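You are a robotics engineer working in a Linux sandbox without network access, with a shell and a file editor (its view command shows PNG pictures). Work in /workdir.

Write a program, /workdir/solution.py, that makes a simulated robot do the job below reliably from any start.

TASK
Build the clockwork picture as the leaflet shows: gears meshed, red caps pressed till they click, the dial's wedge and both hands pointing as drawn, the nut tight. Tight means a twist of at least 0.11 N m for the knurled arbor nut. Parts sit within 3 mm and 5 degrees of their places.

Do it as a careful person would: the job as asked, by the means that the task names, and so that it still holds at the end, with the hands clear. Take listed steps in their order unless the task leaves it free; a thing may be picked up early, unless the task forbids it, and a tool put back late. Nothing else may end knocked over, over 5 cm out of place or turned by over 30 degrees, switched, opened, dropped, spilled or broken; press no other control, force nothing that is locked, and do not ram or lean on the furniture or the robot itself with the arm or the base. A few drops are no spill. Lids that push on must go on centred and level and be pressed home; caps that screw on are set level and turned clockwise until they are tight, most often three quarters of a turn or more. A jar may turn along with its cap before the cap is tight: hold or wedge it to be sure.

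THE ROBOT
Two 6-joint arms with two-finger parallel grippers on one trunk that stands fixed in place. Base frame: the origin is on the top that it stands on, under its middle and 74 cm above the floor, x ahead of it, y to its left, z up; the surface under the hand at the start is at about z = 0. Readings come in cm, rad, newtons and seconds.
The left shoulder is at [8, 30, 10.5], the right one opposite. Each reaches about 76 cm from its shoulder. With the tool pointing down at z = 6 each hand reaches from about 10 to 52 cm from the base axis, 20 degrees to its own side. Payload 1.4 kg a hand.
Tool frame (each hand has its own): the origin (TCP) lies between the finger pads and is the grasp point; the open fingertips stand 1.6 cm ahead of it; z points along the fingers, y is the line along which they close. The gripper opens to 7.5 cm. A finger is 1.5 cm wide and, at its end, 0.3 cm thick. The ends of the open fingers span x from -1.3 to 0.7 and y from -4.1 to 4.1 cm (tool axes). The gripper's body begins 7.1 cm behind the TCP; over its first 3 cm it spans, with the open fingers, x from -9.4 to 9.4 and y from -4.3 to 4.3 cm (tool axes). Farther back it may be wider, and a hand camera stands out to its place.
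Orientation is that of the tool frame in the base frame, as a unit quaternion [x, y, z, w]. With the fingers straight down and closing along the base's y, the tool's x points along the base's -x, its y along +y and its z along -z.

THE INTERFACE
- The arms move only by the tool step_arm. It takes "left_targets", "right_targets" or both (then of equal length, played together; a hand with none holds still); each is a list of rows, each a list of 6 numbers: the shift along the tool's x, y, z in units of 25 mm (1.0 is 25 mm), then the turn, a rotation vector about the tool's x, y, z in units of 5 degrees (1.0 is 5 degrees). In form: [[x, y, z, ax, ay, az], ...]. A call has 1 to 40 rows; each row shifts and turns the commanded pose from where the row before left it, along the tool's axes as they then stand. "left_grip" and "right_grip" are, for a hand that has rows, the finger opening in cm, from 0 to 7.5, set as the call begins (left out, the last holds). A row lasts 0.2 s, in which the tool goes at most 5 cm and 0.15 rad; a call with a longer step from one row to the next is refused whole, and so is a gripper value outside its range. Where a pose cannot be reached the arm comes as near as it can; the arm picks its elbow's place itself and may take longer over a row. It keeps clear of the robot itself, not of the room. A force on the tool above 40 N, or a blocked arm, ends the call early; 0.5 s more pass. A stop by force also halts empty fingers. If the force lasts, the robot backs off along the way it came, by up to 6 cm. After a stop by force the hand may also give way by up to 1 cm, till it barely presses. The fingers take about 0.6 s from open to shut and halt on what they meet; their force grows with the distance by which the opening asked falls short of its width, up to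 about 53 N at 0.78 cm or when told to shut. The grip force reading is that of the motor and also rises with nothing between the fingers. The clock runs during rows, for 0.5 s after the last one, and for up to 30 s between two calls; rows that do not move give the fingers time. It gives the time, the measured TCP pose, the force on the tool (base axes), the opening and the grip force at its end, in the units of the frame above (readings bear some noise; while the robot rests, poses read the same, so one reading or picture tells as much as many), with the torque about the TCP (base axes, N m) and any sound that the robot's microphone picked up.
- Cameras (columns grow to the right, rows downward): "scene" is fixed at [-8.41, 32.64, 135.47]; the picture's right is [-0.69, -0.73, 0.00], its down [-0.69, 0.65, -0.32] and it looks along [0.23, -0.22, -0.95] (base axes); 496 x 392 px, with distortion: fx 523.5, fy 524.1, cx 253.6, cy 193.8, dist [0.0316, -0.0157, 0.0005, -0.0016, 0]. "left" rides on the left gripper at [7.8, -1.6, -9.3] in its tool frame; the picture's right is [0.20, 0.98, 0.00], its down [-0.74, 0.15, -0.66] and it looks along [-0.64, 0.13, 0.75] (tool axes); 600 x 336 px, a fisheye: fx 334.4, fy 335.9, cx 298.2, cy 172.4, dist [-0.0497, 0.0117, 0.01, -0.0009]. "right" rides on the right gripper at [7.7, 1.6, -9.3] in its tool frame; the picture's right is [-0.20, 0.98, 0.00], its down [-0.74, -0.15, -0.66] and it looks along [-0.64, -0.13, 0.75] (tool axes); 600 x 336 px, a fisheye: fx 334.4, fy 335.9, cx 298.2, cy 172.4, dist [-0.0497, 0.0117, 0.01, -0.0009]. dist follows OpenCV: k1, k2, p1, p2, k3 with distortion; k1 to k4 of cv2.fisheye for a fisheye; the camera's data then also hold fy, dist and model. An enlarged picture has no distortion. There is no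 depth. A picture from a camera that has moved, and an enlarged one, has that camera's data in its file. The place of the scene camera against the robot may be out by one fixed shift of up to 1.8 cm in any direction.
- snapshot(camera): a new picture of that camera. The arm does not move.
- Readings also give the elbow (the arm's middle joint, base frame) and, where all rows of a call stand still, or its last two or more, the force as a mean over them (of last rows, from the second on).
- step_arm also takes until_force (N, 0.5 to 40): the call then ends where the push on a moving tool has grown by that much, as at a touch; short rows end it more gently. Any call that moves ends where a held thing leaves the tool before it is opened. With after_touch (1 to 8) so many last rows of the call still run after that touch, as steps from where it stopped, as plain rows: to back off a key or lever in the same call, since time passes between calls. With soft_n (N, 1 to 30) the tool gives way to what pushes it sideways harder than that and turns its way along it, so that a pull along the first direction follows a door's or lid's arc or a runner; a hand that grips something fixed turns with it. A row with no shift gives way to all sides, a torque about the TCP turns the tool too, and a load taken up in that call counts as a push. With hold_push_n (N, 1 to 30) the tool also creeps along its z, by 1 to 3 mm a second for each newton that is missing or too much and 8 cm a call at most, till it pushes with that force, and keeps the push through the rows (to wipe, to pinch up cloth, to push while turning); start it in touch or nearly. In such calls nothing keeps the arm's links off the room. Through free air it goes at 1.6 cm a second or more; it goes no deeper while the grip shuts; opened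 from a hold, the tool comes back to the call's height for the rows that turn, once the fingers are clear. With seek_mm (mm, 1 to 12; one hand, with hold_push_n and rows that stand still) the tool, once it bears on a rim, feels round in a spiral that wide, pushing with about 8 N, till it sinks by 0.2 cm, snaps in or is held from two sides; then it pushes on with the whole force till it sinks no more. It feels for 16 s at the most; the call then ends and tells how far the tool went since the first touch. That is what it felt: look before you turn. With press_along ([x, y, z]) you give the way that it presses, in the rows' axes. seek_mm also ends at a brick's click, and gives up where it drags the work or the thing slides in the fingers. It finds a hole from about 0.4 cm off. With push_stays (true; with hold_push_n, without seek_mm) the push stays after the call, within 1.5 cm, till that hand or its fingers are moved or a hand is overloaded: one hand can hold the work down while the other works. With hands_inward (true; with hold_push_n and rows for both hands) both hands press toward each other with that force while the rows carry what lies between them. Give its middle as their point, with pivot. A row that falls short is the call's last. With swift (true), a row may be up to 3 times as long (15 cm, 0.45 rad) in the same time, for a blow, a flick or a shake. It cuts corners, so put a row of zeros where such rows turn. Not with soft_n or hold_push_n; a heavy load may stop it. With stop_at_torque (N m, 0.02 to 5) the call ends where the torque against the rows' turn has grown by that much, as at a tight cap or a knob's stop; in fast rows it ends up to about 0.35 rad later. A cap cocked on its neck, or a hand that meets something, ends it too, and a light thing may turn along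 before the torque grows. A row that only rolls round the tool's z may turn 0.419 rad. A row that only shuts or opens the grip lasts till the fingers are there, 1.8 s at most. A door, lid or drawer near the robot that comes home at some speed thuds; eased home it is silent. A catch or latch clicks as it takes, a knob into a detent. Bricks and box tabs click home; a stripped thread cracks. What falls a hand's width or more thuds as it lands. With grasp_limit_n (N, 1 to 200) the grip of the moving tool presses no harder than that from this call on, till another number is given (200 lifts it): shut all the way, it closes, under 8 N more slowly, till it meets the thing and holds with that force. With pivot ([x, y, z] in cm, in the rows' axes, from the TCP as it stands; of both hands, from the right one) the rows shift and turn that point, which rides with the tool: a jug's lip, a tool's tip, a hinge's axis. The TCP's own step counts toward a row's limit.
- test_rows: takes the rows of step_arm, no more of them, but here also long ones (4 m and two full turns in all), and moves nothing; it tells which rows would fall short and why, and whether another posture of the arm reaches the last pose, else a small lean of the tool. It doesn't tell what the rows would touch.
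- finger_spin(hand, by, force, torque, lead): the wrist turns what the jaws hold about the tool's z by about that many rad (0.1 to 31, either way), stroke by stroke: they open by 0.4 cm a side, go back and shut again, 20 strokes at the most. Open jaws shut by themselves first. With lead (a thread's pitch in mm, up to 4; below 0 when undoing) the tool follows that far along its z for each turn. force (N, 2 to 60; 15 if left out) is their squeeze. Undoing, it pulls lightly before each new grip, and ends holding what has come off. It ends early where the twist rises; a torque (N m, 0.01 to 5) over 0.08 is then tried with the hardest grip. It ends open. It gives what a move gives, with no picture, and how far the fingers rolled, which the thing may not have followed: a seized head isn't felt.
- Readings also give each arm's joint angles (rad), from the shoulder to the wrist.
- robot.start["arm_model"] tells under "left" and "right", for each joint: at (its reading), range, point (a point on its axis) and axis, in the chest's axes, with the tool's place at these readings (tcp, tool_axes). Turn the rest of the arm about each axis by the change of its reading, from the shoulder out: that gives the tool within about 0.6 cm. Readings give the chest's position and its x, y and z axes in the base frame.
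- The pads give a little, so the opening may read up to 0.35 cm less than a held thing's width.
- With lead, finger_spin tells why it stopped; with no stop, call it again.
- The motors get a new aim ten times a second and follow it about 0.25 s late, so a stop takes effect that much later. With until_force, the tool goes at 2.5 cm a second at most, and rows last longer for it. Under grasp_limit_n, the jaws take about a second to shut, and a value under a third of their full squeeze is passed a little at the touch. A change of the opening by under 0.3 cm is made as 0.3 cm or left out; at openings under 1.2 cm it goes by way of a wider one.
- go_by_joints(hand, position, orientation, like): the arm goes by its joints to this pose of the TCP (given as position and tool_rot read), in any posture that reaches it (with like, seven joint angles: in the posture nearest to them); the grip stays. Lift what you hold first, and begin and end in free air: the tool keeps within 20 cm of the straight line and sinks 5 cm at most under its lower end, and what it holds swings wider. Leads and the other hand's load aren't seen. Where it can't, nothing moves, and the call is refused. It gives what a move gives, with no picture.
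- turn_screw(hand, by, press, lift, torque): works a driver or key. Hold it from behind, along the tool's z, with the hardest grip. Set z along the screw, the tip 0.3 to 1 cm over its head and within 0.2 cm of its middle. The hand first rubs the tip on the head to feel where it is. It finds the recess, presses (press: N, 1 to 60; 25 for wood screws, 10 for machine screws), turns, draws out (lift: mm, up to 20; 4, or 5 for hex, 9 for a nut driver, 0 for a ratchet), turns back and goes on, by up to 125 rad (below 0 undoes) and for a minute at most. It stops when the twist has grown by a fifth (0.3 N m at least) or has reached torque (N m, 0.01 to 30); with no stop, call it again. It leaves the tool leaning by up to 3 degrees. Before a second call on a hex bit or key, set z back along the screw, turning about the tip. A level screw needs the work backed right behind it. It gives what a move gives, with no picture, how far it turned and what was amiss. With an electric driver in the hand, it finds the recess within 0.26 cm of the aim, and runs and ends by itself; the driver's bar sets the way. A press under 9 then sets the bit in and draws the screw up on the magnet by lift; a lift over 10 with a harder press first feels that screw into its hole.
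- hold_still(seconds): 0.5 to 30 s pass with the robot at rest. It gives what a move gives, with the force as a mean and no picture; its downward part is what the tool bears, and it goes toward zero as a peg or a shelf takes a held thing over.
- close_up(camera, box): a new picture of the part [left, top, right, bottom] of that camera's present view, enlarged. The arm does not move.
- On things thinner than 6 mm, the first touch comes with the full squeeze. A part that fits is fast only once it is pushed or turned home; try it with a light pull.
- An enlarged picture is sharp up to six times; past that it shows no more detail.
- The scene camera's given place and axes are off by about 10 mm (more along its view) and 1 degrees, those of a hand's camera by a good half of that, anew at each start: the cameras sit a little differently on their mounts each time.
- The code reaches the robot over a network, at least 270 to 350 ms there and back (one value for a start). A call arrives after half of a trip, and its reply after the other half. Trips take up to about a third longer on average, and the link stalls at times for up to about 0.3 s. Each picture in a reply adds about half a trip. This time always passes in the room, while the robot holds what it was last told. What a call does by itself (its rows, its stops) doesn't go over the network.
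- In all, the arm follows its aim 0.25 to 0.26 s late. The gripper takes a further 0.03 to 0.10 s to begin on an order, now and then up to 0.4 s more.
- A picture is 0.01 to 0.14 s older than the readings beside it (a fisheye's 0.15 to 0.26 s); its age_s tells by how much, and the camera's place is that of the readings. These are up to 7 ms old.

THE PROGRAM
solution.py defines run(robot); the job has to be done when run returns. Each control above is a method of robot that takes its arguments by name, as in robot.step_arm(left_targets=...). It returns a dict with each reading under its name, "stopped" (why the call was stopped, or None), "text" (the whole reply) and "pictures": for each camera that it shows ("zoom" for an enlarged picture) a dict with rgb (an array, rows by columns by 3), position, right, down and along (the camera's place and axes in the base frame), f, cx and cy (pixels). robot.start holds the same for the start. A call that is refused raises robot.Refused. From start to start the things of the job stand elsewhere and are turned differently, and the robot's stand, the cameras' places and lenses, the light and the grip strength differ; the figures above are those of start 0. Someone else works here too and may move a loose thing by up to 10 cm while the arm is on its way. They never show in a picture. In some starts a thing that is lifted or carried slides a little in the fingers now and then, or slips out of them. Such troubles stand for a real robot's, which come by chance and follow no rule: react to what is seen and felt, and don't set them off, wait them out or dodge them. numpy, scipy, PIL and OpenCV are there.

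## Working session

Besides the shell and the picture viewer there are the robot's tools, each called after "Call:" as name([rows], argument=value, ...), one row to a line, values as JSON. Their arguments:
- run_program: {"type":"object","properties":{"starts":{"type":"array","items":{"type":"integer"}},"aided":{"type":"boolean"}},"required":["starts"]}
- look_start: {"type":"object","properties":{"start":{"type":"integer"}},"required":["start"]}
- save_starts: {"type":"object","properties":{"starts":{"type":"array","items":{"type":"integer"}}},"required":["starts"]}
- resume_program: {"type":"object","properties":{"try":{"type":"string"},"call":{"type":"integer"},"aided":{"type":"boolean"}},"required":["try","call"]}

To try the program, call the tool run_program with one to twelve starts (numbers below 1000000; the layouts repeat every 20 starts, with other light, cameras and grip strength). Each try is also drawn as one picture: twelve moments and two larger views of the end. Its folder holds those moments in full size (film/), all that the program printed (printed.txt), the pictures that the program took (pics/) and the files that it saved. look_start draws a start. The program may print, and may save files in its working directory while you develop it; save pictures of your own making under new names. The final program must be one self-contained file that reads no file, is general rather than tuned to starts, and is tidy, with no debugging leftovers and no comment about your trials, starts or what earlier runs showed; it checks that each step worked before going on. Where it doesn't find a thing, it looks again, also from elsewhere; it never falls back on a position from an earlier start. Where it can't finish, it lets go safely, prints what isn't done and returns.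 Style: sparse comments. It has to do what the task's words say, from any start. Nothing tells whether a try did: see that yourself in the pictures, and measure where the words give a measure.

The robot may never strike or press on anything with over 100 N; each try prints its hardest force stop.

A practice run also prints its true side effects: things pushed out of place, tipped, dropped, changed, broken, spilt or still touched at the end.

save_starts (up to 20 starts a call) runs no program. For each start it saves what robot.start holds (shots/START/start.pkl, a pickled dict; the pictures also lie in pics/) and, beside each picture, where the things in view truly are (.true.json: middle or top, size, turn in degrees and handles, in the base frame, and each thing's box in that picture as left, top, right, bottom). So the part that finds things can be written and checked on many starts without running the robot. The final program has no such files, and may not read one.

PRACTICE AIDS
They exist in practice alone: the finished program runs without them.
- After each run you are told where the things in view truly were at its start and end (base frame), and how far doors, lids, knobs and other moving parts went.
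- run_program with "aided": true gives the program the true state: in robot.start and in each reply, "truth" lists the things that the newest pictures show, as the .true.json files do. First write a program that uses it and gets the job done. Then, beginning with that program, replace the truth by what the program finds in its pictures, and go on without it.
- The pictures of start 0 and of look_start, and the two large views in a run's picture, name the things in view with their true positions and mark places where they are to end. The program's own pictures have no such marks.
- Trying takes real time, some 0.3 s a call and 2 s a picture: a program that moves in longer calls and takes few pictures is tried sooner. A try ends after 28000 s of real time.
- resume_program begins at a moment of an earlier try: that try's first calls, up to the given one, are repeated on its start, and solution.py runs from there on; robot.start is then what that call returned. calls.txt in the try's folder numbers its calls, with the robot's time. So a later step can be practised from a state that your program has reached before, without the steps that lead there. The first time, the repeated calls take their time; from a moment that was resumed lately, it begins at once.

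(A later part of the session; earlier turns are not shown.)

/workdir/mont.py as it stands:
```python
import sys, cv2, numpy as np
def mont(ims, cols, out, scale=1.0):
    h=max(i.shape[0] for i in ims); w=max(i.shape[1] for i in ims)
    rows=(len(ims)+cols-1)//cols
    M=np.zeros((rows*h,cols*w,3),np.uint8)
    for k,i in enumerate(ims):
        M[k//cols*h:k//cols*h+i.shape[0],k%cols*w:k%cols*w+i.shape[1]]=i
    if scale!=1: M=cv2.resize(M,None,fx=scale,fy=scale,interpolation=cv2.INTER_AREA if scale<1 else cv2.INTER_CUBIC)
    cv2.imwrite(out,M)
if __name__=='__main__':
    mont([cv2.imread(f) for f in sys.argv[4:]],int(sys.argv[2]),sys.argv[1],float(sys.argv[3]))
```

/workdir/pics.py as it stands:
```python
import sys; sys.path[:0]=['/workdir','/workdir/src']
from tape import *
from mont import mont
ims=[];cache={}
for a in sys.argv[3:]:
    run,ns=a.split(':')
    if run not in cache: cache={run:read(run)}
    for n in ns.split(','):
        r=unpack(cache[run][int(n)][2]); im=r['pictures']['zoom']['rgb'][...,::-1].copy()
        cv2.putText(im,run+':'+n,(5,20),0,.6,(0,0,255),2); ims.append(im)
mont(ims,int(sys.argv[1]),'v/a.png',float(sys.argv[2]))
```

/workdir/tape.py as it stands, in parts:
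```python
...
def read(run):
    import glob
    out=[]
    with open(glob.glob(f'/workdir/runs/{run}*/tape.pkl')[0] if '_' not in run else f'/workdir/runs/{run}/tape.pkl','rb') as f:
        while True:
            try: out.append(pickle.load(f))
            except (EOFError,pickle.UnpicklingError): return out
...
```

```bash
cd /workdir && awk '$1>=450 && $1<=490' runs/021_start8007/log.txt | grep -v "surprise\|^minute" | cut -c1-190 | head -60; python - <<'E'
import sys; sys.path[:0]=['/workdir','/workdir/src']
from tape import *
c=read('021_start8007')
for t in c[0][2]['truth']: 
    print({k:v for k,v in t.items() if k in('name','centre','size','turn','yaw','tilt','top')})
print(c[380][2]['text'])
E
python pics.py 4 0.5 021_start8007:377,379,383,385,389,391,451,454
```

```text
450    step left 37 [42.49 -13.67 5.22] F [0.50 -0.10 0.70] 3.06   t=824
451 look minute hand 0.79 166.69 [44.88 -13.71 1.03] [0.47 -0.29 1.18] 1.46
451 choose minute hand [(121, 'r', False), (129, 'r', True)]
452    step left 38 [26.06 36.26 12.97] F [0.80 0.76 0.51] 3.06   t=833
453    step right 15 [43.20 -13.87 6.47] F [0.50 -0.30 0.60] 3.04   t=837
454 look minute hand 0.64 127.66 [44.66 -13.86 -0.11] [-0.23 -0.15 -1.14] 1.60
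454 choose minute hand [(115, 'r', False), (127, 'r', True)]
455    step right 4 [43.55 -13.94 2.92] F [0.60 -1.30 0.00] 3.04   t=840
456 look minute hand 0.62 119.74 [44.71 -13.79 -0.16] [0.05 0.07 -0.05] 0.67
457    step right 7 [44.27 -14.06 1.38] F [-1.10 -0.20 -0.20] 3.04   t=843
457 grasp miss [0.03 -0.22 -0.05] 0.58
458    step right 4 [44.27 -14.05 1.32] F [-1.35 -0.51 0.22] 1.64   t=845
459    step right 4 [43.82 -14.03 2.78] F [0.50 0.20 -1.20] 1.64   t=847
460 unmoved 0.19 1.36 0.85 115.43 0.56 74.41
460 load minute hand 0.85 115.43 [0.28 -0.01 1.85] d [0.07 -0.01 -0.18] [0.69 0.41 1.10] axis [-19.71 0.28]
460 halfway 20.12 756 1.83 [30.68 1.20 1.83 0.53 0.18 -0.30]
461    step right 21 [17.00 -1.34 8.72] F [-0.02 0.91 -0.20] 1.64   t=853
463 load minute hand 0.85 114.91 [0.28 -0.02 1.84] d [0.01 -0.00 -0.01] [0.23 0.26 -0.17] axis [-19.95 0.56]
463 halfway 20.39 781 0.71 [30.34 1.23 1.82 0.53 0.19 -0.30]
464    step right 5 [15.99 -1.43 3.29] F [0.50 -0.20 1.40] 1.64   t=856
465    step right 12 [16.04 -1.46 1.87] F [0.50 -0.10 3.80] 1.64 stopped in row 10 (right hand): touch  t=859
466    step right 4 [15.79 -1.50 1.90] F [-0.62 -0.62 1.25] 2.84   t=861
467    step right 5 [15.91 -1.46 4.22] F [0.40 0.40 -1.00] 2.84   t=863
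467 choose minute hand [(60, 'l', False), (4, 'l', True), (68, 'r', False), (33, 'r', True)]
468    step right 27 [26.41 -36.10 13.12] F [1.36 -0.16 0.26] 2.84   t=869
469    step left 21 [16.04 -1.14 5.99] F [0.10 0.20 0.50] 3.06   t=874
470 look minute hand 0.83 185.47 [16.12 -1.65 0.78] [0.15 -0.56 0.28] 1.45
470 choose minute hand [(61, 'l', False), (5, 'l', True), (77, 'r', False), (41, 'r', True)]
471    step left 3 [16.18 -1.57 3.97] F [0.30 0.40 0.90] 3.06   t=876
472 look minute hand 0.78 173.94 [16.09 -1.68 0.76] [-0.03 -0.03 -0.02] 1.05
473    step left 7 [16.14 -1.68 2.16] F [0.10 -0.30 0.70] 3.06   t=879
473 grasp miss [-0.02 0.03 -0.00] 0.28
474    step left 4 [16.04 -1.69 2.15] F [0.11 -0.07 0.20] 1.64   t=881
475    step left 4 [16.18 -1.75 3.56] F [0.60 0.80 -1.00] 1.64   t=883
476 load minute hand 0.79 135.02 [0.02 0.01 1.82] d [-0.01 0.01 -0.03] [-0.26 0.54 -0.24] axis [-0.81 -0.26]
477    step left 14 [39.33 6.41 8.56] F [0.10 0.70 0.30] 1.64   t=887
478 sight 0.92 246.04 0.11
478 learn left [0.02 0.02 -0.13] [0.04 0.51 0.13] -> [0.02 0.01 -0.08] [0.01 0.42 0.10] [1.31 -0.17 0.02 -1.65 0.75 -0.46] [35.26 15.56] -91.19
479 load minute hand 0.75 128.24 [0.04 -0.00 1.79] d [0.02 -0.01 -0.03] [0.26 0.65 -0.03] axis [-1.45 -0.01]
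479 off [-0.04 0.16 3.25] [0.43 0.80 0.06]
480    step left 5 [39.24 6.21 7.46] F [1.00 -1.80 0.70] 1.64   t=890
481 sight 0.92 238.70 0.08
482 load minute hand 0.72 122.92 [0.04 0.00 1.79] d [-0.00 0.00 0.01] [-0.12 0.09 -0.05] axis [-1.55 -0.12]
482 off [-0.12 0.01 2.14] [0.42 0.35 -0.11]
483    step left 11 [39.43 6.25 5.30] F [-0.80 0.10 0.30] 1.64   t=894
484 sight 0.91 180.67 0.08
485 load minute hand 0.75 115.48 [0.04 0.00 1.80] d [-0.01 0.00 0.01] [-0.13 0.02 -0.03] axis [-1.56 -0.25]
485 off [0.00 -0.06 0.01] [0.01 -0.38 -0.11]
485 PECK minute hand 0 [0.00 -0.06 0.01] snap
486    step left 4 [39.41 6.18 5.25] F [-1.42 1.08 -0.25] 2.76   t=898
487    step left 5 [39.49 6.08 7.55] F [-0.60 0.40 -1.30] 2.76   t=899
488 sight 0.88 227.51 0.07
489 on slate minute hand 0.68 141.15 [9.25 4.31 1.72] [0.01 -0.06 -0.08] [-0.27 -0.21 -0.29]
489 ===== nut
489 choose nut [(63, 'l', False), (7, 'l', True), (60, 'r', False), (16, 'r', True)]
490    step left 11 [25.86 -6.13 6.60] F [-0.30 0.20 0.20] 3.64   t=904
{'name': 'painted slate with axles', 'centre': [34.8, 16.2, 2.6], 'size': [27.0, 17.0, 5.2], 'yaw': -90.0, 'tilt': 0}
{'name': 'brass gear wheel', 'centre': [41.0, 52.3, 1.4], 'size': [7.1, 7.1, 1.6], 'yaw': -176.0, 'tilt': 0}
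{'name': 'silver gear wheel', 'centre': [21.5, 46.4, 0.8], 'size': [4.1, 4.1, 1.6], 'yaw': -86.0, 'tilt': 0}
{'name': 'copper gear wheel', 'centre': [43.7, 36.0, 1.4], 'size': [5.9, 5.8, 1.6], 'yaw': -91.0, 'tilt': 0}
{'name': 'black gear wheel', 'centre': [28.4, 56.8, 1.4], 'size': [3.5, 3.4, 1.6], 'yaw': -111.0, 'tilt': 0}
{'name': 'blue gear wheel', 'centre': [29.0, 47.9, 1.4], 'size': [5.0, 5.0, 1.6], 'yaw': 39.0, 'tilt': 0}
{'name': 'clock dial', 'centre': [23.8, -25.9, 0.9], 'size': [5.8, 5.8, 0.9], 'yaw': -106.0, 'tilt': 9}
{'name': 'black hour hand', 'centre': [24.1, -10.4, 0.8], 'size': [1.8, 3.2, 0.9], 'yaw': 148.0, 'tilt': 32}
{'name': 'blue minute hand', 'centre': [45.9, -12.6, 0.5], 'size': [1.8, 3.6, 0.9], 'yaw': -89.0, 'tilt': 0}
{'name': 'red axle cap', 'centre': [35.8, -27.9, 0.9], 'size': [1.6, 1.6, 1.4], 'yaw': -110.0, 'tilt': 25}
{'name': 'red axle cap', 'centre': [40.1, -17.2, 1.3], 'size': [1.6, 1.6, 1.4], 'yaw': -108.0, 'tilt': 0}
{'name': 'red axle cap', 'centre': [43.3, -26.7, 1.3], 'size': [1.6, 1.6, 1.4], 'yaw': -160.0, 'tilt': 0}
{'name': 'red axle cap', 'centre': [23.9, -16.7, 0.7], 'size': [1.6, 1.6, 1.4], 'yaw': 47.0, 'tilt': 0}
{'name': 'red axle cap', 'centre': [36.4, -19.5, 1.3], 'size': [1.6, 1.6, 1.4], 'yaw': 117.0, 'tilt': 0}
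{'name': 'knurled arbor nut', 'centre': [26.0, -5.8, 1.2], 'size': [2.5, 2.5, 1.2], 'yaw': 76.0, 'tilt': 0}
{'name': 'napkin', 'centre': [30.0, -40.3, 2.0]}
time: 665.6
left_position: [25.24, 36.15, 13.13]
left_tool_rot: [-0.169, 0.986, -0.007, -0.016]
left_contact_force: [0.4, -0.1, 0.4]
left_torque: [0.0, -0.01, 0.0]
left_opening: 2.76
left_finger_force: 0.1
left_joint angles: [-0.321, -0.07, 0.0, 1.873, 1.37, 1.562, 0.017]
left_elbow: [6.2, 30.09, 36.81]
right_position: [45.08, -12.07, 2.54]
right_tool_rot: [0.425, 0.901, -0.023, 0.085]
right_contact_force: [-1.0, -0.1, 2.2]
right_torque: [-0.01, 0.02, 0.0]
right_opening: 3.04
right_finger_force: 0.0
right_joint angles: [0.394, 0.63, 0.0, 1.374, 1.059, 1.726, 1.269]
right_elbow: [22.19, -23.28, 31.8]
right joints allow a turn about the tool's z of: [0.698, -3.491]
chest position: [-0.0, 0.01, 10.48]
chest axes: [[1.0, 0.0, 0.0], [0.0, 1.0, 0.0], [0.0, 0.0, 1.0]]
stopped in row 6 (right hand): the force on the tool changed by as much as was asked; the commanded pose now lies on the row's line, as far along as the tool got
```

View /workdir/v/a.png

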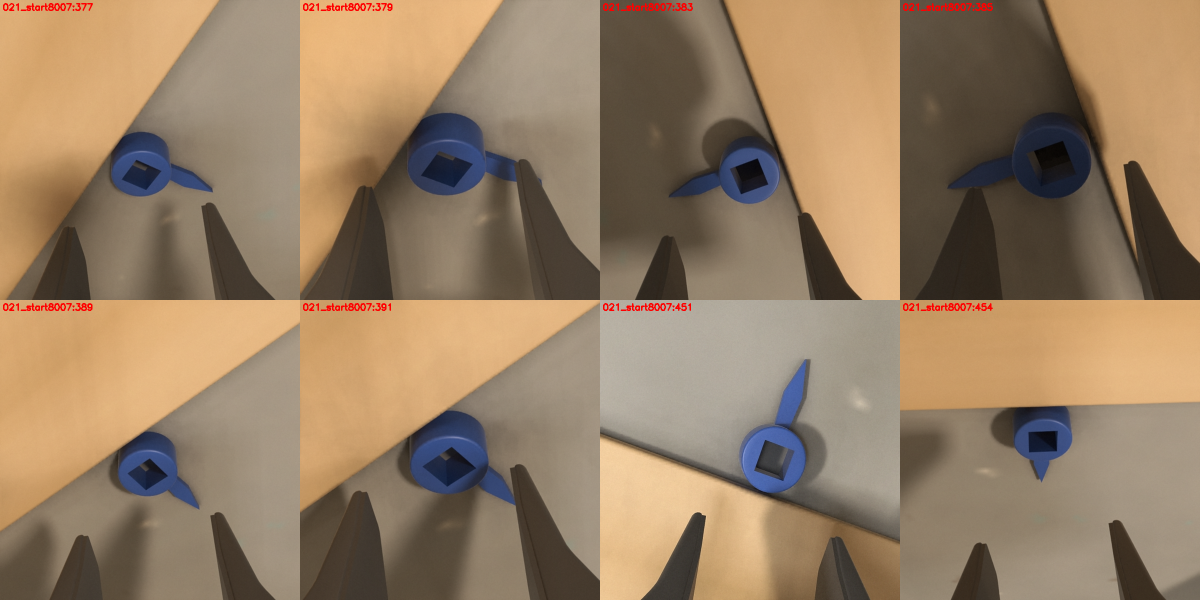

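```bash
cd /workdir && awk '$1>=423 && $1<=456' runs/021_start8014/log.txt | grep -v "surprise\|^minute" | cut -c1-190 | head -70; echo; awk '$1>=496 && $1<=522' runs/021_start8014/log.txt | grep "off\|step" | cut -c1-150
```

```text
423 on slate dial 0.76 248.93 [9.16 4.29 -0.06] [-0.03 -0.01 -0.06] [0.23 -0.23 0.28]
423 ===== hour hand
423 choose hour hand [(90, 'l', False), (1039, 'l', True), (62, 'r', False), (21, 'r', True)]
424    step right 40 [32.47 -14.09 6.17] F [0.00 -0.60 -0.40] 3.00   t=776
425 look hour hand 0.74 160.28 [33.45 -14.86 0.57] [0.19 0.11 -0.00] 0.92
425 choose hour hand [(97, 'l', False), (1047, 'l', True), (63, 'r', False), (20, 'r', True)]
426    step right 4 [33.26 -14.81 3.71] F [0.60 0.80 1.00] 3.00   t=779
427 look hour hand 0.69 153.48 [33.48 -14.92 0.62] [0.03 -0.06 0.05] 1.17
428    step right 7 [33.30 -14.81 2.09] F [0.30 0.60 0.60] 3.00   t=783
428 grasp miss [0.01 -0.05 0.01] 0.31
429    step right 4 [33.28 -14.84 2.08] F [0.03 0.16 0.60] 1.63   t=785
430    step right 4 [33.24 -14.62 3.64] F [0.10 -0.10 -0.10] 1.63   t=786
431 load hour hand 0.75 126.03 [0.14 -0.01 1.93] d [0.05 -0.01 0.01] [-0.05 -0.27 0.24] axis [-9.44 -0.08]
432    step right 24 [39.62 4.87 8.79] F [1.00 1.00 0.10] 1.63   t=793
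433 sight 0.52 301.41 1.02
434 sight wide 0.55 498.25
434 learn right [0.11 -0.55 0.05] [0.07 -0.13 0.36] -> [0.04 -0.28 0.05] [0.07 -0.01 0.28] [-1.58 0.62 0.17 1.18 1.53 -6.36] [36.25 14.80] -94.64
435 load hour hand 0.79 132.80 [0.14 -0.01 1.94] d [-0.00 0.00 0.00] [-0.01 -0.02 0.09] axis [-9.42 -0.11]
435 off [-0.29 0.52 4.42] [-2.44 2.31 -0.45]
436    step right 6 [39.72 5.32 7.43] F [2.70 1.90 0.40] 1.63   t=798
437 sight 0.86 397.44 0.22
438 load hour hand 0.74 123.13 [0.15 -0.00 1.94] d [0.01 0.00 -0.00] [-0.07 1.18 0.17] axis [-10.58 -0.21]
438 off [-0.03 0.22 2.90] [0.06 0.33 -0.22]
439    step right 5 [40.90 6.84 7.77] F [1.10 0.20 -0.20] 1.63   t=801
440 sight 0.86 391.38 0.16
441 load hour hand 0.79 131.71 [0.16 -0.00 1.92] d [0.01 -0.00 -0.01] [0.01 0.00 -0.00] axis [-10.59 -0.21]
441 off [-1.14 -1.44 3.14] [-3.90 3.15 0.04]
442    step right 4 [39.22 5.09 8.69] F [1.90 1.80 -1.40] 1.63  right hand out of reach, approached as far as the arm can: row 3 (row 3: joint 4 at its end (1 is at the shoulder); short by 0
443 sight 0.88 453.68 0.21
444 load hour hand 0.76 126.83 [0.15 -0.00 1.92] d [-0.00 0.00 -0.00] [-0.01 -0.12 -0.03] axis [-10.47 -0.21]
444 off [0.39 0.35 4.09] [-0.62 0.32 0.13]
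445    step right 5 [39.44 5.23 8.54] F [-2.70 -2.40 -1.30] 1.63  right hand out of reach, approached as far as the arm can: row 2 (row 2: joint 4 at its end (1 is at the shoulder); short by
446 sight 0.88 458.47 0.48
447 load hour hand 0.78 129.73 [0.16 0.00 1.91] d [0.01 0.00 -0.01] [0.05 0.13 0.09] axis [-10.60 -0.17]
447 off [0.01 -0.12 4.09] [-1.50 1.15 0.04]
448    step right 5 [38.66 4.41 7.55] F [2.00 2.30 -0.10] 1.63   t=810
449 sight 0.87 352.20 0.43
450 load hour hand 0.74 123.18 [0.14 -0.01 1.95] d [-0.03 -0.01 0.04] [0.01 -0.14 -0.01] axis [-10.46 -0.16]
450 off [0.98 1.05 3.06] [1.68 -1.53 0.06]
451    step right 7 [40.53 6.19 7.52] F [0.80 1.70 -0.60] 1.63   t=814
452 sight 0.86 386.14 0.20
453 load hour hand 0.78 130.53 [0.16 -0.00 1.92] d [0.02 0.01 -0.03] [-0.06 0.12 0.02] axis [-10.58 -0.22]
453 off [-0.68 -0.94 2.92] [-2.49 1.92 0.03]
454    step right 7 [40.98 6.62 8.08] F [-2.00 -2.60 -1.80] 1.63  right hand out of reach, approached as far as the arm can: row 2 (row 2: joint 4 at its end (1 is at the shoulder); short by
454 SETBACK the hour hand does not line up 
455    step right 2 [40.76 6.44 8.25] F [1.60 1.30 -1.10] 1.63   t=818
456    step right 2 [40.76 6.44 8.25] F [1.00 0.90 -2.00] 1.63  right hand out of reach, approached as far as the arm can: row 1 (row 1: joint 4 at its end (1 is at the shoulder); short by 0
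456 halfway 10.64 1033 1.24 [33.34 1.11 1.92 -0.00 -0.00 -0.19]

496    step right 4 [39.56 -19.60 1.98] F [1.62 0.42 1.37] 1.63   t=894
497    step right 4 [39.46 -19.38 3.57] F [0.00 0.30 -0.10] 1.63   t=896
499    step right 20 [39.58 5.15 8.71] F [0.30 -0.40 1.40] 1.63   t=902
501 off [-0.07 -0.06 3.57] [2.98 -2.04 0.36]
502    step right 6 [40.13 5.77 7.44] F [-1.80 -2.50 -1.10] 1.63   t=905
504 off [0.22 0.30 2.15] [1.20 -0.72 0.08]
505    step right 5 [41.25 7.03 7.55] F [-1.00 -2.70 -0.50] 1.63   t=909
507 off [1.36 1.56 2.16] [4.32 -3.50 0.23]
508    step right 4 [38.79 4.46 8.51] F [1.80 1.40 -0.30] 1.63  right hand out of reach, approached as far as the arm can: row 3 (row 3: joint 4 at it
510 off [-0.73 -0.96 3.35] [-0.53 0.57 0.19]
511    step right 7 [40.39 6.27 7.27] F [1.30 1.40 -1.80] 1.63   t=915
513 off [0.67 0.78 1.82] [1.38 -2.31 -0.38]
514    step right 7 [39.23 4.88 7.59] F [2.70 2.00 0.00] 1.63  right hand out of reach, approached as far as the arm can: row 3 (row 3: joint 4 at its
516 off [-0.51 -0.59 2.16] [-1.47 0.24 -0.29]
517    step right 6 [40.66 6.25 7.89] F [-1.40 -1.80 -1.10] 1.63   t=922
519 off [0.76 0.97 2.59] [2.79 -2.48 0.09]
520    step right 6 [39.15 4.72 7.19] F [1.90 0.90 -1.10] 1.63   t=925
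521    step right 2 [39.62 5.22 7.97] F [-1.40 -2.60 -0.80] 1.63   t=926
522    step right 3 [39.62 5.22 7.97] F [-1.90 -1.30 -0.60] 1.63  right hand out of reach, approached as far as the arm can: row 1 (row 1: joint 4 at 
```

```bash
cd /workdir && awk '$1>=281 && $1<=312' runs/021_start8012/log.txt | grep "off\|step\|choose" | cut -c1-150; echo; awk '$1>=344 && $1<=362' runs/021_start8010/log.txt | grep -v "surprise" | cut -c1-190
```

```text
281    step right 5 [34.46 3.68 6.39] F [-2.00 -2.30 0.20] 2.63   t=495
281 choose cap [(60, 'r', False), (2, 'r', True)]
282    step right 26 [25.27 -38.31 5.59] F [0.00 0.10 0.70] 2.63   t=501
283 choose cap [(60, 'r', False), (2, 'r', True)]
284    step right 4 [24.85 -38.12 3.14] F [0.00 -0.90 0.60] 2.63   t=503
286    step right 6 [24.93 -38.02 1.39] F [-0.40 0.60 4.20] 2.63   t=506
287    step right 4 [24.90 -38.00 1.39] F [-0.07 -0.53 2.74] 1.51   t=508
288    step right 4 [25.03 -38.13 3.07] F [0.40 0.60 -0.20] 1.51   t=510
290    step right 36 [31.46 0.93 7.68] F [-0.20 0.20 0.80] 1.65   t=518
292 off [0.16 -0.39 2.49] [-33.30 -11.40 0.09]
293    step right 9 [30.81 1.51 6.18] F [0.00 1.20 0.00] 1.65   t=522
295 off [-0.11 0.05 1.02] [17.26 25.34 -0.05]
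296    step right 9 [31.64 1.36 6.87] F [-0.40 -1.30 0.00] 1.65  right hand out of reach, approached as far as the arm can: row 6 (row 6: joint 4 at i
298 off [-0.21 -0.10 1.63] [3.52 5.68 -0.30]
299    step right 5 [31.54 0.96 6.10] F [0.10 2.80 0.60] 1.65   t=529
301 off [0.15 0.16 0.82] [2.60 3.96 0.06]
302    step right 6 [31.57 1.01 6.19] F [-0.90 -0.60 -1.60] 1.65  right hand out of reach, approached as far as the arm can: row 2 (row 2: joint 4 at 
304 off [0.09 0.04 0.95] [1.00 3.13 0.14]
305    step right 5 [31.58 1.02 6.20] F [-0.60 -0.20 -0.90] 1.65  right hand out of reach, approached as far as the arm can: row 1 (row 1: joint 4 at 
307 off [0.08 0.05 0.96] [1.00 3.14 0.12]
308    step right 5 [31.62 1.07 6.32] F [-1.20 -1.60 -0.10] 1.48 stopped in row 1 (right hand): touch right hand out of reach, approached as far as th
310 off [0.22 0.20 0.78] [12.46 -9.62 -0.39]
311    step right 6 [31.46 0.54 6.70] F [0.10 1.20 1.00] 1.48   t=539
312    step right 2 [31.58 0.64 7.13] F [-0.70 1.70 -1.30] 1.48   t=540

344    step left 5 [37.87 10.44 6.53] F [-0.10 -0.50 -0.80] 2.62   t=604
344 ===== dial
344 choose dial [(78, 'l', False), (23, 'l', True), (60, 'r', False), (1003, 'r', True)]
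345    step left 30 [35.59 -11.55 6.70] F [-0.30 0.00 1.50] 7.50   t=611
346 look dial 0.89 303.01 [36.56 -11.58 1.56] [-0.20 -0.24 0.69] 1.66
346 choose dial [(75, 'l', False), (21, 'l', True), (69, 'r', False), (1011, 'r', True)]
347    step left 4 [36.68 -11.44 4.55] F [-0.40 1.00 -0.40] 7.50   t=614
348 look dial 0.76 268.07 [36.56 -11.50 1.47] [-0.00 0.08 -0.09] 1.62
349    step left 7 [36.52 -11.47 2.77] F [1.70 -3.40 2.20] 7.50   t=616
349 grasp miss [-0.01 -0.00 0.05] 0.25
350    step left 4 [36.56 -11.45 2.77] F [1.26 -2.24 1.51] 5.66   t=619
351    step left 4 [36.54 -11.55 4.65] F [-1.90 2.00 -0.90] 5.66   t=621
352 load dial 0.71 232.09 [0.01 -0.00 1.67] d [-0.01 -0.00 -0.08] [-0.07 -0.15 -0.12] axis [-0.06 -0.07]
353    step left 40 [40.07 -2.85 8.46] F [-1.30 1.30 -1.50] 5.66  left hand out of reach, approached as far as the arm can: row 15 (row 15: joint 4 at its end (1 is at the shoulder); short b
354    step left 8 [40.08 -3.01 8.32] F [-2.60 2.20 -1.80] 5.66  left hand out of reach, approached as far as the arm can: row 1 (row 1: joint 4 at its end (1 is at the shoulder); short by 0
355 sight 0.00 0 0.00
356 sight wide 0.20 150.92
356 SETBACK the slate is not where it was 
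357    step left 4 [39.95 -2.88 8.64] F [2.20 -2.30 1.10] 5.66  left hand out of reach, approached as far as the arm can: row 2 (row 2: joint 4 at its end (1 is at the shoulder); short by 0.
358    step left 15 [23.88 21.11 16.00] F [0.65 -0.72 0.49] 5.66   t=633
359 slate 0.65 550.19
359 learn left [-0.15 -0.24 0.02] [-0.20 -0.27 -0.30] -> [-0.10 -0.18 0.01] [-0.15 -0.23 -0.25] [1.19 -0.17 -0.07 -2.69 1.30 -2.33] [32.22 12.52] 5.36
360    step left 11 [28.24 27.40 12.07] F [0.18 -0.19 0.11] 5.66   t=637
361 slate 0.00 0
362    step left 15 [20.77 15.82 12.02] F [1.09 -0.68 0.51] 5.66   t=642
```

```bash
cd /workdir && python - <<'E'
import sys; sys.path[:0]=['/workdir','/workdir/src']
from tape import *
np.set_printoptions(precision=3,suppress=True,linewidth=200)
c=read('021_start8014')
print(c[0][2]['arm_model']['right']['range'])
for i in range(430,456):
    n,kw,r=c[i]
    if n=='step_arm' and 'right_targets' in kw:
        R=np.array(kw['right_targets'])
        print(i,len(R),'sum',R[:,:3].sum(0)*2.5,R[:,3:].sum(0)*5,'q',r['right_joint angles'],r['right_position'],r['stopped'])
        for l in r['text'].split('\n'):
            if 'reach' in l: print('     ',l[:400])
c=read('021_start8010')
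print(c[0][2]['arm_model']['left']['range'])
for i in (351,353,354,357):
    n,kw,r=c[i]
    R=np.array(kw['left_targets'])
    print(i,len(R),'sum',R[:,:3].sum(0)*2.5,R[:,3:].sum(0)*5,'q',r['left_joint angles'],r['left_position'],r['stopped'])
    for l in r['text'].split('\n'):
        if 'reach' in l: print('     ',l[:1500])
E
```

```text
[[-2.58309, 3.01942], [-1.53589, 2.05949], [0.0, 0.0], [0.03491, 3.05433], [-1.53589, 1.53589], [0.03491, 3.10669], [-2.05949, 2.05949]]
430 4 sum [ 0.045  0.045 -1.807] [0.008 0.019 0.001] q [0.485, 0.213, 0.0, 1.909, 0.932, 1.686, 1.29] [33.66, -12.85, 4.16] None
432 24 sum [-6.616 17.784 -2.656] [ -15.814   -0.993 -106.336] q [0.84, 0.925, 0.0, 0.59, 1.379, 1.499, -0.208] [38.46, 6.64, 9.39] None
436 6 sum [-0.188  0.43   1.348] [-1.193  3.165 -0.164] q [0.848, 1.023, 0.0, 0.456, 1.449, 1.494, -0.208] [38.34, 7.18, 8.03] None
439 5 sum [-0.228  0.115 -0.206] [-0.361  0.094 -0.154] q [0.848, 1.065, 0.0, 0.363, 1.426, 1.487, -0.209] [39.48, 8.73, 8.43] None
442 4 sum [ 1.344  0.393 -1.093] [-1.409  4.765  0.363] q [0.85, 0.99, 0.0, 0.471, 1.464, 1.487, -0.209] [37.84, 6.92, 9.29] None
      right hand out of reach, approached as far as the arm can: row 3 (row 3: joint 4 at its end (1 is at the shoulder); short by 0.2 cm and 0.052 rad)
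445 5 sum [-0.29  -0.233  1.023] [0.011 0.692 0.163] q [0.848, 0.997, 0.0, 0.461, 1.457, 1.487, -0.211] [38.06, 7.08, 9.14] None
      right hand out of reach, approached as far as the arm can: row 2 (row 2: joint 4 at its end (1 is at the shoulder); short by 0.4 cm and 0.017 rad)
448 5 sum [ 0.254 -0.106  0.913] [-0.362  1.839  0.192] q [0.848, 0.991, 0.0, 0.515, 1.468, 1.489, -0.209] [37.31, 6.25, 8.12] None
451 7 sum [-1.278 -0.4    0.128] [ 0.646 -2.177 -0.155] q [0.846, 1.052, 0.0, 0.396, 1.436, 1.489, -0.209] [39.13, 8.07, 8.15] None
454 7 sum [ 0.926  0.275 -0.452] [-0.881  3.003  0.221] q [0.846, 1.056, 0.0, 0.368, 1.428, 1.492, -0.211] [39.56, 8.51, 8.73] None
      right hand out of reach, approached as far as the arm can: row 2 (row 2: joint 4 at its end (1 is at the shoulder); short by 0.3 cm and 0.017 rad)
455 2 sum [-0.153 -0.019 -0.58 ] [-0.  0. -0.] q [0.848, 1.047, 0.0, 0.379, 1.433, 1.494, -0.209] [39.34, 8.32, 8.89] None
[[-2.58309, 3.01942], [-1.53589, 2.05949], [0.0, 0.0], [0.03491, 3.05433], [-1.53589, 1.53589], [0.03491, 3.10669], [-2.05949, 2.05949]]
351 4 sum [-0.069 -0.063 -1.798] [-0. -0.  0.] q [0.995, 0.979, 0.0, 0.705, 1.475, 1.545, -1.939] [36.4, -10.0, 4.31] None
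353 40 sum [11.07   9.458 -5.221] [  -4.374    6.591 -230.286] q [0.819, 0.935, 0.0, 0.621, 1.529, 1.553, -0.799] [39.51, -1.57, 8.28] None
      left hand out of reach, approached as far as the arm can: row 15 (row 15: joint 4 at its end (1 is at the shoulder); short by 0.3 cm and 0.052 rad)
354 8 sum [-3.32   1.464  0.404] [ -0.931  -0.05  -36.383] q [0.817, 0.953, 0.0, 0.593, 1.534, 1.553, -0.747] [39.52, -1.74, 8.15] None
      left hand out of reach, approached as far as the arm can: row 1 (row 1: joint 4 at its end (1 is at the shoulder); short by 0.4 cm and 0.052 rad)
357 4 sum [-0.126  0.093 -1.994] [0. 0. 0.] q [0.817, 0.941, 0.0, 0.604, 1.536, 1.553, -0.747] [39.39, -1.61, 8.47] None
      left hand out of reach, approached as far as the arm can: row 2 (row 2: joint 4 at its end (1 is at the shoulder); short by 0.9 cm and 0.0 rad)
```

```bash
cd /workdir && f(){ awk -v a=$2 -v b=$3 '$1>=a && $1<=b' runs/021_start$1/log.txt | grep "PECK\|step\|choose\|SNAP\|SETB" | sed 's/stopped in row//; s/(right hand)//; s/(left hand)//' | cut -c1-${4:-130}; echo; }; f 8018 184 210; f 8018 328 380; f 8015 161 212
```

```text
184 choose cap [(136, 'l', False), (77, 'l', True), (71, 'r', False), (1011, 'r', True)]
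185    step left 18 [25.91 36.28 13.09] F [1.48 0.42 0.34] 2.79   t=306
186    step right 13 [15.71 -16.52 5.29] F [-0.60 0.60 0.60] 2.79   t=310
187 choose cap [(125, 'l', False), (65, 'l', True), (67, 'r', False), (1007, 'r', True)]
188    step right 14 [26.26 -36.15 13.05] F [-1.33 -0.24 -0.48] 2.79   t=314
189    step left 31 [16.15 -16.47 5.98] F [-0.60 -0.50 0.60] 2.79   t=321
190 choose cap [(124, 'l', False), (64, 'l', True), (75, 'r', False), (1015, 'r', True)]
191    step left 4 [17.76 -17.01 4.22] F [-1.30 0.10 0.60] 2.79   t=324
193    step left 7 [18.34 -17.13 2.61] F [-1.10 0.20 5.80] 2.77   t=327
194    step left 4 [18.41 -17.30 2.54] F [-1.05 -2.47 4.96] 1.43   t=328
195    step left 4 [17.74 -17.04 3.63] F [-0.90 -1.00 -0.60] 1.43   t=330
197    step left 21 [29.78 18.82 7.32] F [0.00 -0.10 0.80] 1.43   t=336
200    step left 6 [29.99 18.71 5.81] F [-1.00 -0.80 1.10] 1.43   t=339
203    step left 6 [29.98 18.84 4.87] F [-0.20 -0.40 1.50] 1.43   t=342
205 PECK cap 0 [0.00 0.01 0.19] 
206    step left 6 [29.98 18.83 4.74] F [1.93 -0.64 15.23] 1.43   t=346
207    step left 6 [29.84 18.86 4.62] F [2.87 -0.31 21.51] 1.43   t=348
208    step left 6 [29.72 18.88 4.36] F [3.14 -0.21 27.46] 1.43   t=350
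208 SNAP 
208 SETBACK the cap does not click 
209    step left 2 [29.95 18.86 4.72] F [3.40 -0.80 21.00] 1.43   t=351
210    step left 6 [29.79 18.76 7.55] F [-1.20 0.90 -1.40] 1.43   t=353

328    step right 5 [27.98 4.58 6.29] F [-0.70 1.10 -0.70] 2.57   t=557
328 choose dial [(74, 'l', False), (20, 'l', True), (62, 'r', False), (7, 'r', True)]
329    step right 40 [37.59 -9.52 6.59] F [0.70 -0.10 0.80] 7.48   t=566
330 choose dial [(88, 'l', False), (35, 'l', True), (65, 'r', False), (8, 'r', True)]
331    step right 4 [38.05 -9.94 3.62] F [0.90 -0.10 -0.30] 7.48   t=568
333    step right 7 [37.83 -9.97 1.79] F [0.80 0.10 2.50] 7.48   t=571
334    step right 4 [37.66 -10.00 1.79] F [-1.36 -0.52 1.21] 5.61   t=573
335    step right 4 [37.71 -10.00 3.38] F [0.10 0.20 -0.20] 5.61   t=575
337    step right 26 [34.75 0.34 8.31] F [1.20 0.90 0.30] 5.61   t=582
340    step right 5 [34.56 0.37 7.08] F [-0.20 -0.80 -0.40] 5.61   t=585
343    step right 19 [34.54 0.39 3.21] F [-0.80 -1.90 -0.40] 5.61  19 : touch  t=591
345 PECK dial 0 [-0.02 0.02 0.20] snap
346    step right 7 [34.55 0.43 3.16] F [0.60 0.50 4.40] 5.61   t=594
348 PECK dial 1 [-0.03 0.04 0.19] snap
349    step right 7 [34.52 0.40 3.21] F [-0.30 -1.90 0.20] 5.61  6 : touch  t=598
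351 PECK dial 2 [-0.01 0.02 0.18] snap
352    step right 6 [34.87 0.06 3.19] F [-0.84 1.10 8.65] 5.61  the right tool went since the first touch: [0.05, -0.06, 0.13] t=6
354 PECK dial 3 [-0.00 0.02 0.29] snap
355    step right 8 [34.66 0.19 3.32] F [-2.00 -1.60 -1.00] 5.61  6 : touch  t=620
357 PECK dial 4 [-0.01 -0.02 0.33] snap
358    step right 8 [34.66 0.21 3.28] F [0.00 -1.00 -0.50] 5.61  7 : touch  t=623
360 PECK dial 5 [0.03 0.04 0.26] snap
361    step right 8 [34.62 0.26 3.21] F [-1.10 -2.00 -0.30] 5.61  8 : touch  t=627
363 PECK dial 6 [0.04 0.04 0.19] snap
364    step right 6 [34.92 -0.00 3.19] F [-1.14 1.79 8.69] 5.61  the right tool went since the first touch: [0.04, 0.0, 0.14] t=64
366 PECK dial 7 [0.01 0.01 0.31] snap
367    step right 8 [34.72 0.14 3.33] F [-2.30 -2.70 -1.00] 5.61  5 : touch  t=649
369 PECK dial 8 [0.03 0.03 0.35] snap
370    step right 8 [34.69 0.21 3.23] F [0.60 -0.40 0.20] 5.61  7 : touch  t=653
372 PECK dial 9 [0.04 0.03 0.23] snap
373    step right 7 [34.64 0.24 3.18] F [-1.40 -1.60 0.10] 5.61  7 : touch  t=656
375 PECK dial 10 [0.04 0.03 0.19] snap
376    step right 6 [34.78 0.01 3.09] F [-0.11 1.47 8.73] 5.61  the right tool went since the first touch: [0.0, -0.03, 0.03] t=67
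378 PECK dial 11 [0.03 0.05 0.20] snap
378 SETBACK the dial does not go on 
379    step right 2 [34.77 -0.02 3.24] F [-4.10 0.90 -0.50] 5.61   t=678
380    step right 6 [35.01 -0.64 6.85] F [0.10 -0.10 -0.10] 5.61   t=680

161 choose blue gear [(64, 'l', False), (6, 'l', True)]
162    step left 28 [17.29 42.26 6.70] F [-0.30 0.10 1.70] 3.54   t=287
163 choose blue gear [(67, 'l', False), (9, 'l', True)]
164    step left 4 [17.37 42.32 4.10] F [-0.70 0.40 0.80] 3.54   t=289
166    step left 7 [17.17 42.38 2.41] F [0.00 -0.10 0.30] 3.54   t=292
167    step left 4 [17.15 42.38 2.39] F [-0.47 -0.63 0.25] 1.68   t=294
168    step left 4 [17.34 42.45 4.02] F [-0.40 -0.20 -1.20] 1.68   t=296
170    step left 29 [33.22 0.92 7.65] F [-0.60 0.30 -0.90] 1.68   t=303
173    step left 5 [33.50 0.90 6.93] F [1.10 -1.20 0.50] 1.68   t=306
176    step left 14 [33.64 1.04 5.66] F [-0.90 0.90 -1.10] 1.68  8 : touch  t=309
178 PECK blue gear 0 [0.06 0.15 1.67] 
179    step left 13 [33.65 0.81 5.71] F [-2.30 1.10 -1.30] 1.68  8 : touch  t=313
181 PECK blue gear 1 [0.18 0.07 1.73] 
182    step left 13 [33.46 0.98 5.70] F [1.10 -0.90 0.00] 1.68  6 : touch  t=316
184 PECK blue gear 2 [-0.07 0.09 1.67] 
185    step left 6 [33.39 0.94 5.63] F [0.54 -0.06 8.10] 1.68  the left tool went since the first touch: [-0.17, -0.17, 0.0] t=334
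187 PECK blue gear 3 [-0.13 -0.14 1.68] 
188    step left 13 [33.41 1.12 5.68] F [-1.80 1.20 -0.30] 1.68  6 : touch  t=338
190 PECK blue gear 4 [-0.19 0.08 1.67] 
191    step left 13 [33.46 1.10 5.70] F [1.20 -1.90 1.50] 1.68  7 : touch  t=341
193 PECK blue gear 5 [-0.18 0.10 1.69] 
194    step left 13 [33.47 0.96 5.77] F [-2.20 1.70 -1.30] 1.68  7 : touch  t=344
196 PECK blue gear 6 [-0.04 0.13 1.74] 
197    step left 6 [33.35 0.93 5.58] F [0.44 -0.20 8.08] 1.68  the left tool went since the first touch: [-0.23, -0.16, -0.01] t=3
199 PECK blue gear 7 [-0.16 -0.10 1.67] 
200    step left 13 [33.41 1.00 5.66] F [-2.70 2.70 -0.30] 1.68  7 : touch  t=366
202 PECK blue gear 8 [-0.18 -0.06 1.67] 
203    step left 13 [33.61 1.05 5.68] F [-2.50 1.80 -2.20] 1.68  6 : touch  t=369
205 PECK blue gear 9 [0.02 0.09 1.72] 
206    step left 13 [33.58 0.93 5.66] F [-2.40 2.40 -1.10] 1.68  7 : touch  t=373
208 PECK blue gear 10 [0.11 0.14 1.69] 
209    step left 6 [33.61 1.22 5.61] F [0.60 -0.38 8.07] 1.68  the left tool went since the first touch: [-0.11, 0.08, 0.0] t=391
211 PECK blue gear 11 [0.03 0.13 1.67] 
211 SETBACK the blue gear does not go on 
212    step left 2 [33.55 1.30 5.92] F [-1.10 0.90 -0.20] 1.68   t=393
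```

```bash
cd /workdir && python - <<'E'
import sys,glob,re; sys.path[:0]=['/workdir','/workdir/src']
import numpy as np
from collections import Counter
np.set_printoptions(precision=2,suppress=True,linewidth=200)
seqs=[]
for f in sorted(glob.glob('runs/*/log.txt')):
    cur=None
    for l in open(f):
        m=re.match(r'\d+ PECK (.*) (\d+) \[(.*?)\]',l)
        if m:
            k,a,v=m[1],int(m[2]),np.array(m[3].split(),float)
            if a==0: cur=[k,f.split('/')[1],[]]; seqs.append(cur)
            cur[2].append(v)
print(Counter((('gear' if 'gear' in k else k),len(v)) for k,_,v in seqs).most_common())
A=[];B=[]
for k,f,v in seqs:
    if 'gear' in k:
        for i in range(len(v)-1):
            if i%4!=3 and (i+1)%4!=3 and abs(v[i][2]-1.68)<0.15 and abs(v[i+1][2]-1.68)<0.15: A.append(v[i][:2]);B.append(v[i+1][:2])
A=np.array(A);B=np.array(B)
print(len(A),(A*B).sum()/np.sqrt((A*A).sum()*(B*B).sum()))
# success by attempt
for a in range(12):
    n=[v for k,f,v in seqs if 'gear' in k and len(v)>a and (a==0 or abs(v[a-1][2]-1.68)<0.15)]
    print(a,len(n),sum(v[a][2]<1.4 for v in n))
for k,f,v in seqs:
    if len(v)>4: print(k,f,' '.join(str(x) for x in v))
E
python - <<'E'
import sys; sys.path[:0]=['/workdir','/workdir/src']
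from tape import *
c=read('021_start8018')
for i in (335,336,344,345,350,351,377,378,404,405,406,407,408,409,410,411):
    r=c[i][2]
    print(i,c[i][0],[ (t['centre'],t['tilt']) for t in r.get('truth',[]) or [] if 'dial' in t['name']], r.get('heard'))
E
awk '$1>=335 && $1<=348' /workdir/runs/021_start8018/log.txt | cut -c1-170
```

```text
[(('cap', 1), 113), (('gear', 1), 72), (('gear', 2), 29), (('nut', 1), 21), (('dial', 1), 17), (('minute hand', 1), 17), (('gear', 3), 14), (('hour hand', 1), 14), (('gear', 4), 11), (('cap', 2), 5), (('hour hand', 2), 5), (('dial', 2), 4), (('minute hand', 2), 3), (('hour hand', 3), 3), (('gear', 7), 3), (('gear', 12), 2), (('cap', 5), 1), (('gear', 8), 1), (('dial', 3), 1), (('cap', 3), 1), (('cap', 4), 1), (('minute hand', 4), 1), (('nut', 2), 1), (('hour hand', 4), 1), (('minute hand', 3), 1), (('dial', 4), 1), (('dial', 12), 1)]
60 0.4397281968659798
0 132 75
1 57 26
2 30 13
3 17 11
4 6 0
5 6 0
6 6 3
7 3 1
8 2 0
9 2 0
10 2 0
11 2 1
cap 016_start5014 [0.05 0.06 0.91] [0.05 0.06 0.92] [0.02 0.01 0.92] [-0.1   0.23  0.92] [0.72 0.69 0.56]
copper gear 016_start5015 [-0.14  0.04  1.7 ] [-0.11  0.15  1.67] [-0.05 -0.11  1.67] [ 0.1  -0.16  1.67] [-0.16 -0.07  1.67] [-0.15 -0.06  1.66] [-0.01  0.15  1.7 ] [-0.01 -0.01  0.02]
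brass gear 016_start5018 [0.   0.1  1.66] [0.04 0.12 1.65] [-0.16 -0.13  1.66] [-0.03 -0.18  1.64] [-0.02 -0.22  1.66] [ 0.03 -0.16  1.67] [-0.   -0.05  0.01]
black gear 021_start8011 [ 0.11 -0.05  1.76] [0.08 0.1  1.68] [ 0.08 -0.06  1.68] [-0.03 -0.13  1.69] [-0.06 -0.1   1.72] [-0.05  0.09  1.71] [-0.01  0.01  0.04]
black gear 021_start8013 [-0.04  0.12  1.77] [0.01 0.12 1.69] [0.17 0.04 1.74] [ 0.07 -0.1   1.64] [-0.01 -0.09  1.73] [ 0.06 -0.2   1.72] [ 0.01 -0.19  1.68] [-0.05 -0.19  1.65] [-0.11 -0.12  1.68] [ 0.03 -0.2   1.72] [ 0.03 -0.11  1.74] [-0.07 -0.01  0.06]
blue gear 021_start8013 [-0.12  0.01  1.67] [ 0.03 -0.13  1.69] [-0.12 -0.1   1.73] [-0.11 -0.06  1.69] [ 0.16 -0.13  1.66] [ 0.12 -0.12  1.78] [-0.    0.01  0.  ]
blue gear 021_start8015 [0.06 0.15 1.67] [0.18 0.07 1.73] [-0.07  0.09  1.67] [-0.13 -0.14  1.68] [-0.19  0.08  1.67] [-0.18  0.1   1.69] [-0.04  0.13  1.74] [-0.16 -0.1   1.67] [-0.18 -0.06  1.67] [0.02 0.09 1.72] [0.11 0.14 1.69] [0.03 0.13 1.67]
dial 021_start8018 [-0.02  0.02  0.2 ] [-0.03  0.04  0.19] [-0.01  0.02  0.18] [-0.    0.02  0.29] [-0.01 -0.02  0.33] [0.03 0.04 0.26] [0.04 0.04 0.19] [0.01 0.01 0.31] [0.03 0.03 0.35] [0.04 0.03 0.23] [0.04 0.03 0.19] [0.03 0.05 0.2 ]
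335 step_arm [([38.3, -9.0, 2.7], 3)] None
336 close_up [([38.3, -9.0, 2.7], 3)] None
344 close_up [([34.9, 1.1, 2.3], 0)] None
345 close_up [([34.9, 1.1, 2.3], 0)] None
350 close_up [([34.9, 1.1, 2.3], 0)] None
351 close_up [([34.9, 1.1, 2.3], 0)] None
377 close_up [([34.9, 1.0, 2.3], 1)] None
378 close_up [([34.9, 1.0, 2.3], 1)] None
404 close_up [([34.8, 1.0, 6.2], 0)] None
405 step_arm [([34.9, 1.0, 2.2], 0)] None
406 close_up [([34.9, 1.0, 2.2], 0)] None
407 close_up [([34.9, 1.0, 2.2], 0)] None
408 step_arm [([34.9, 1.0, 2.1], 0)] None
409 step_arm [([34.9, 1.0, 2.1], 0)] None
410 close_up [([34.9, 1.0, 2.1], 0)] None
411 close_up [([34.9, 1.0, 2.1], 0)] None
335    step right 4 [37.71 -10.00 3.38] F [0.10 0.20 -0.20] 5.61   t=575
336 unmoved 0.11 2.72 0.73 244.73 0.23 75.49
336 load dial 0.73 244.73 [0.08 -0.01 1.58] d [0.07 -0.01 -0.08] [2.51 0.95 -0.45] axis [-0.90 2.52]
337    step right 26 [34.75 0.34 8.31] F [1.20 0.90 0.30] 5.61   t=582
338 sight 0.68 164.65 0.26
338 surprise 2.04
338 learn right [0.10 -0.10 0.14] [0.53 -0.34 -0.15] -> [0.07 -0.07 0.11] [0.43 -0.26 -0.12] [-0.34 0.32 0.60 1.77 2.95 -1.17] [30.75 9.71] -92.77
339 load dial 0.72 242.03 [0.09 -0.01 1.58] d [0.00 0.00 -0.00] [-0.10 -0.14 -0.07] axis [-0.75 2.42]
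339 off [0.02 0.20 5.27] [0.42 0.72 -0.46]
340    step right 5 [34.56 0.37 7.08] F [-0.20 -0.80 -0.40] 5.61   t=585
341 sight 0.69 179.99 0.04
342 load dial 0.74 246.84 [0.09 -0.01 1.59] d [-0.00 -0.00 0.01] [0.01 0.04 -0.01] axis [-0.79 2.43]
342 off [0.01 -0.01 4.02] [-0.18 0.07 0.03]
343    step right 19 [34.54 0.39 3.21] F [-0.80 -1.90 -0.40] 5.61 stopped in row 19 (right hand): touch  t=591
344 sight 0.62 148.57 0.08
345 load dial 0.77 233.08 [0.08 -0.01 1.58] d [-0.00 0.00 -0.00] [-0.06 -0.00 -0.03] axis [-0.79 2.37]
345 off [-0.02 0.02 0.20] [-0.24 0.02 0.26]
345 PECK dial 0 [-0.02 0.02 0.20] snap
346    step right 7 [34.55 0.43 3.16] F [0.60 0.50 4.40] 5.61   t=594
347 sight 0.63 148.13 0.03
348 load dial 0.77 231.35 [0.09 -0.01 1.58] d [0.00 -0.00 -0.00] [-0.01 0.00 -0.02] axis [-0.79 2.36]
348 off [-0.03 0.04 0.19] [-0.16 -0.03 0.28]
348 PECK dial 1 [-0.03 0.04 0.19] snap
```

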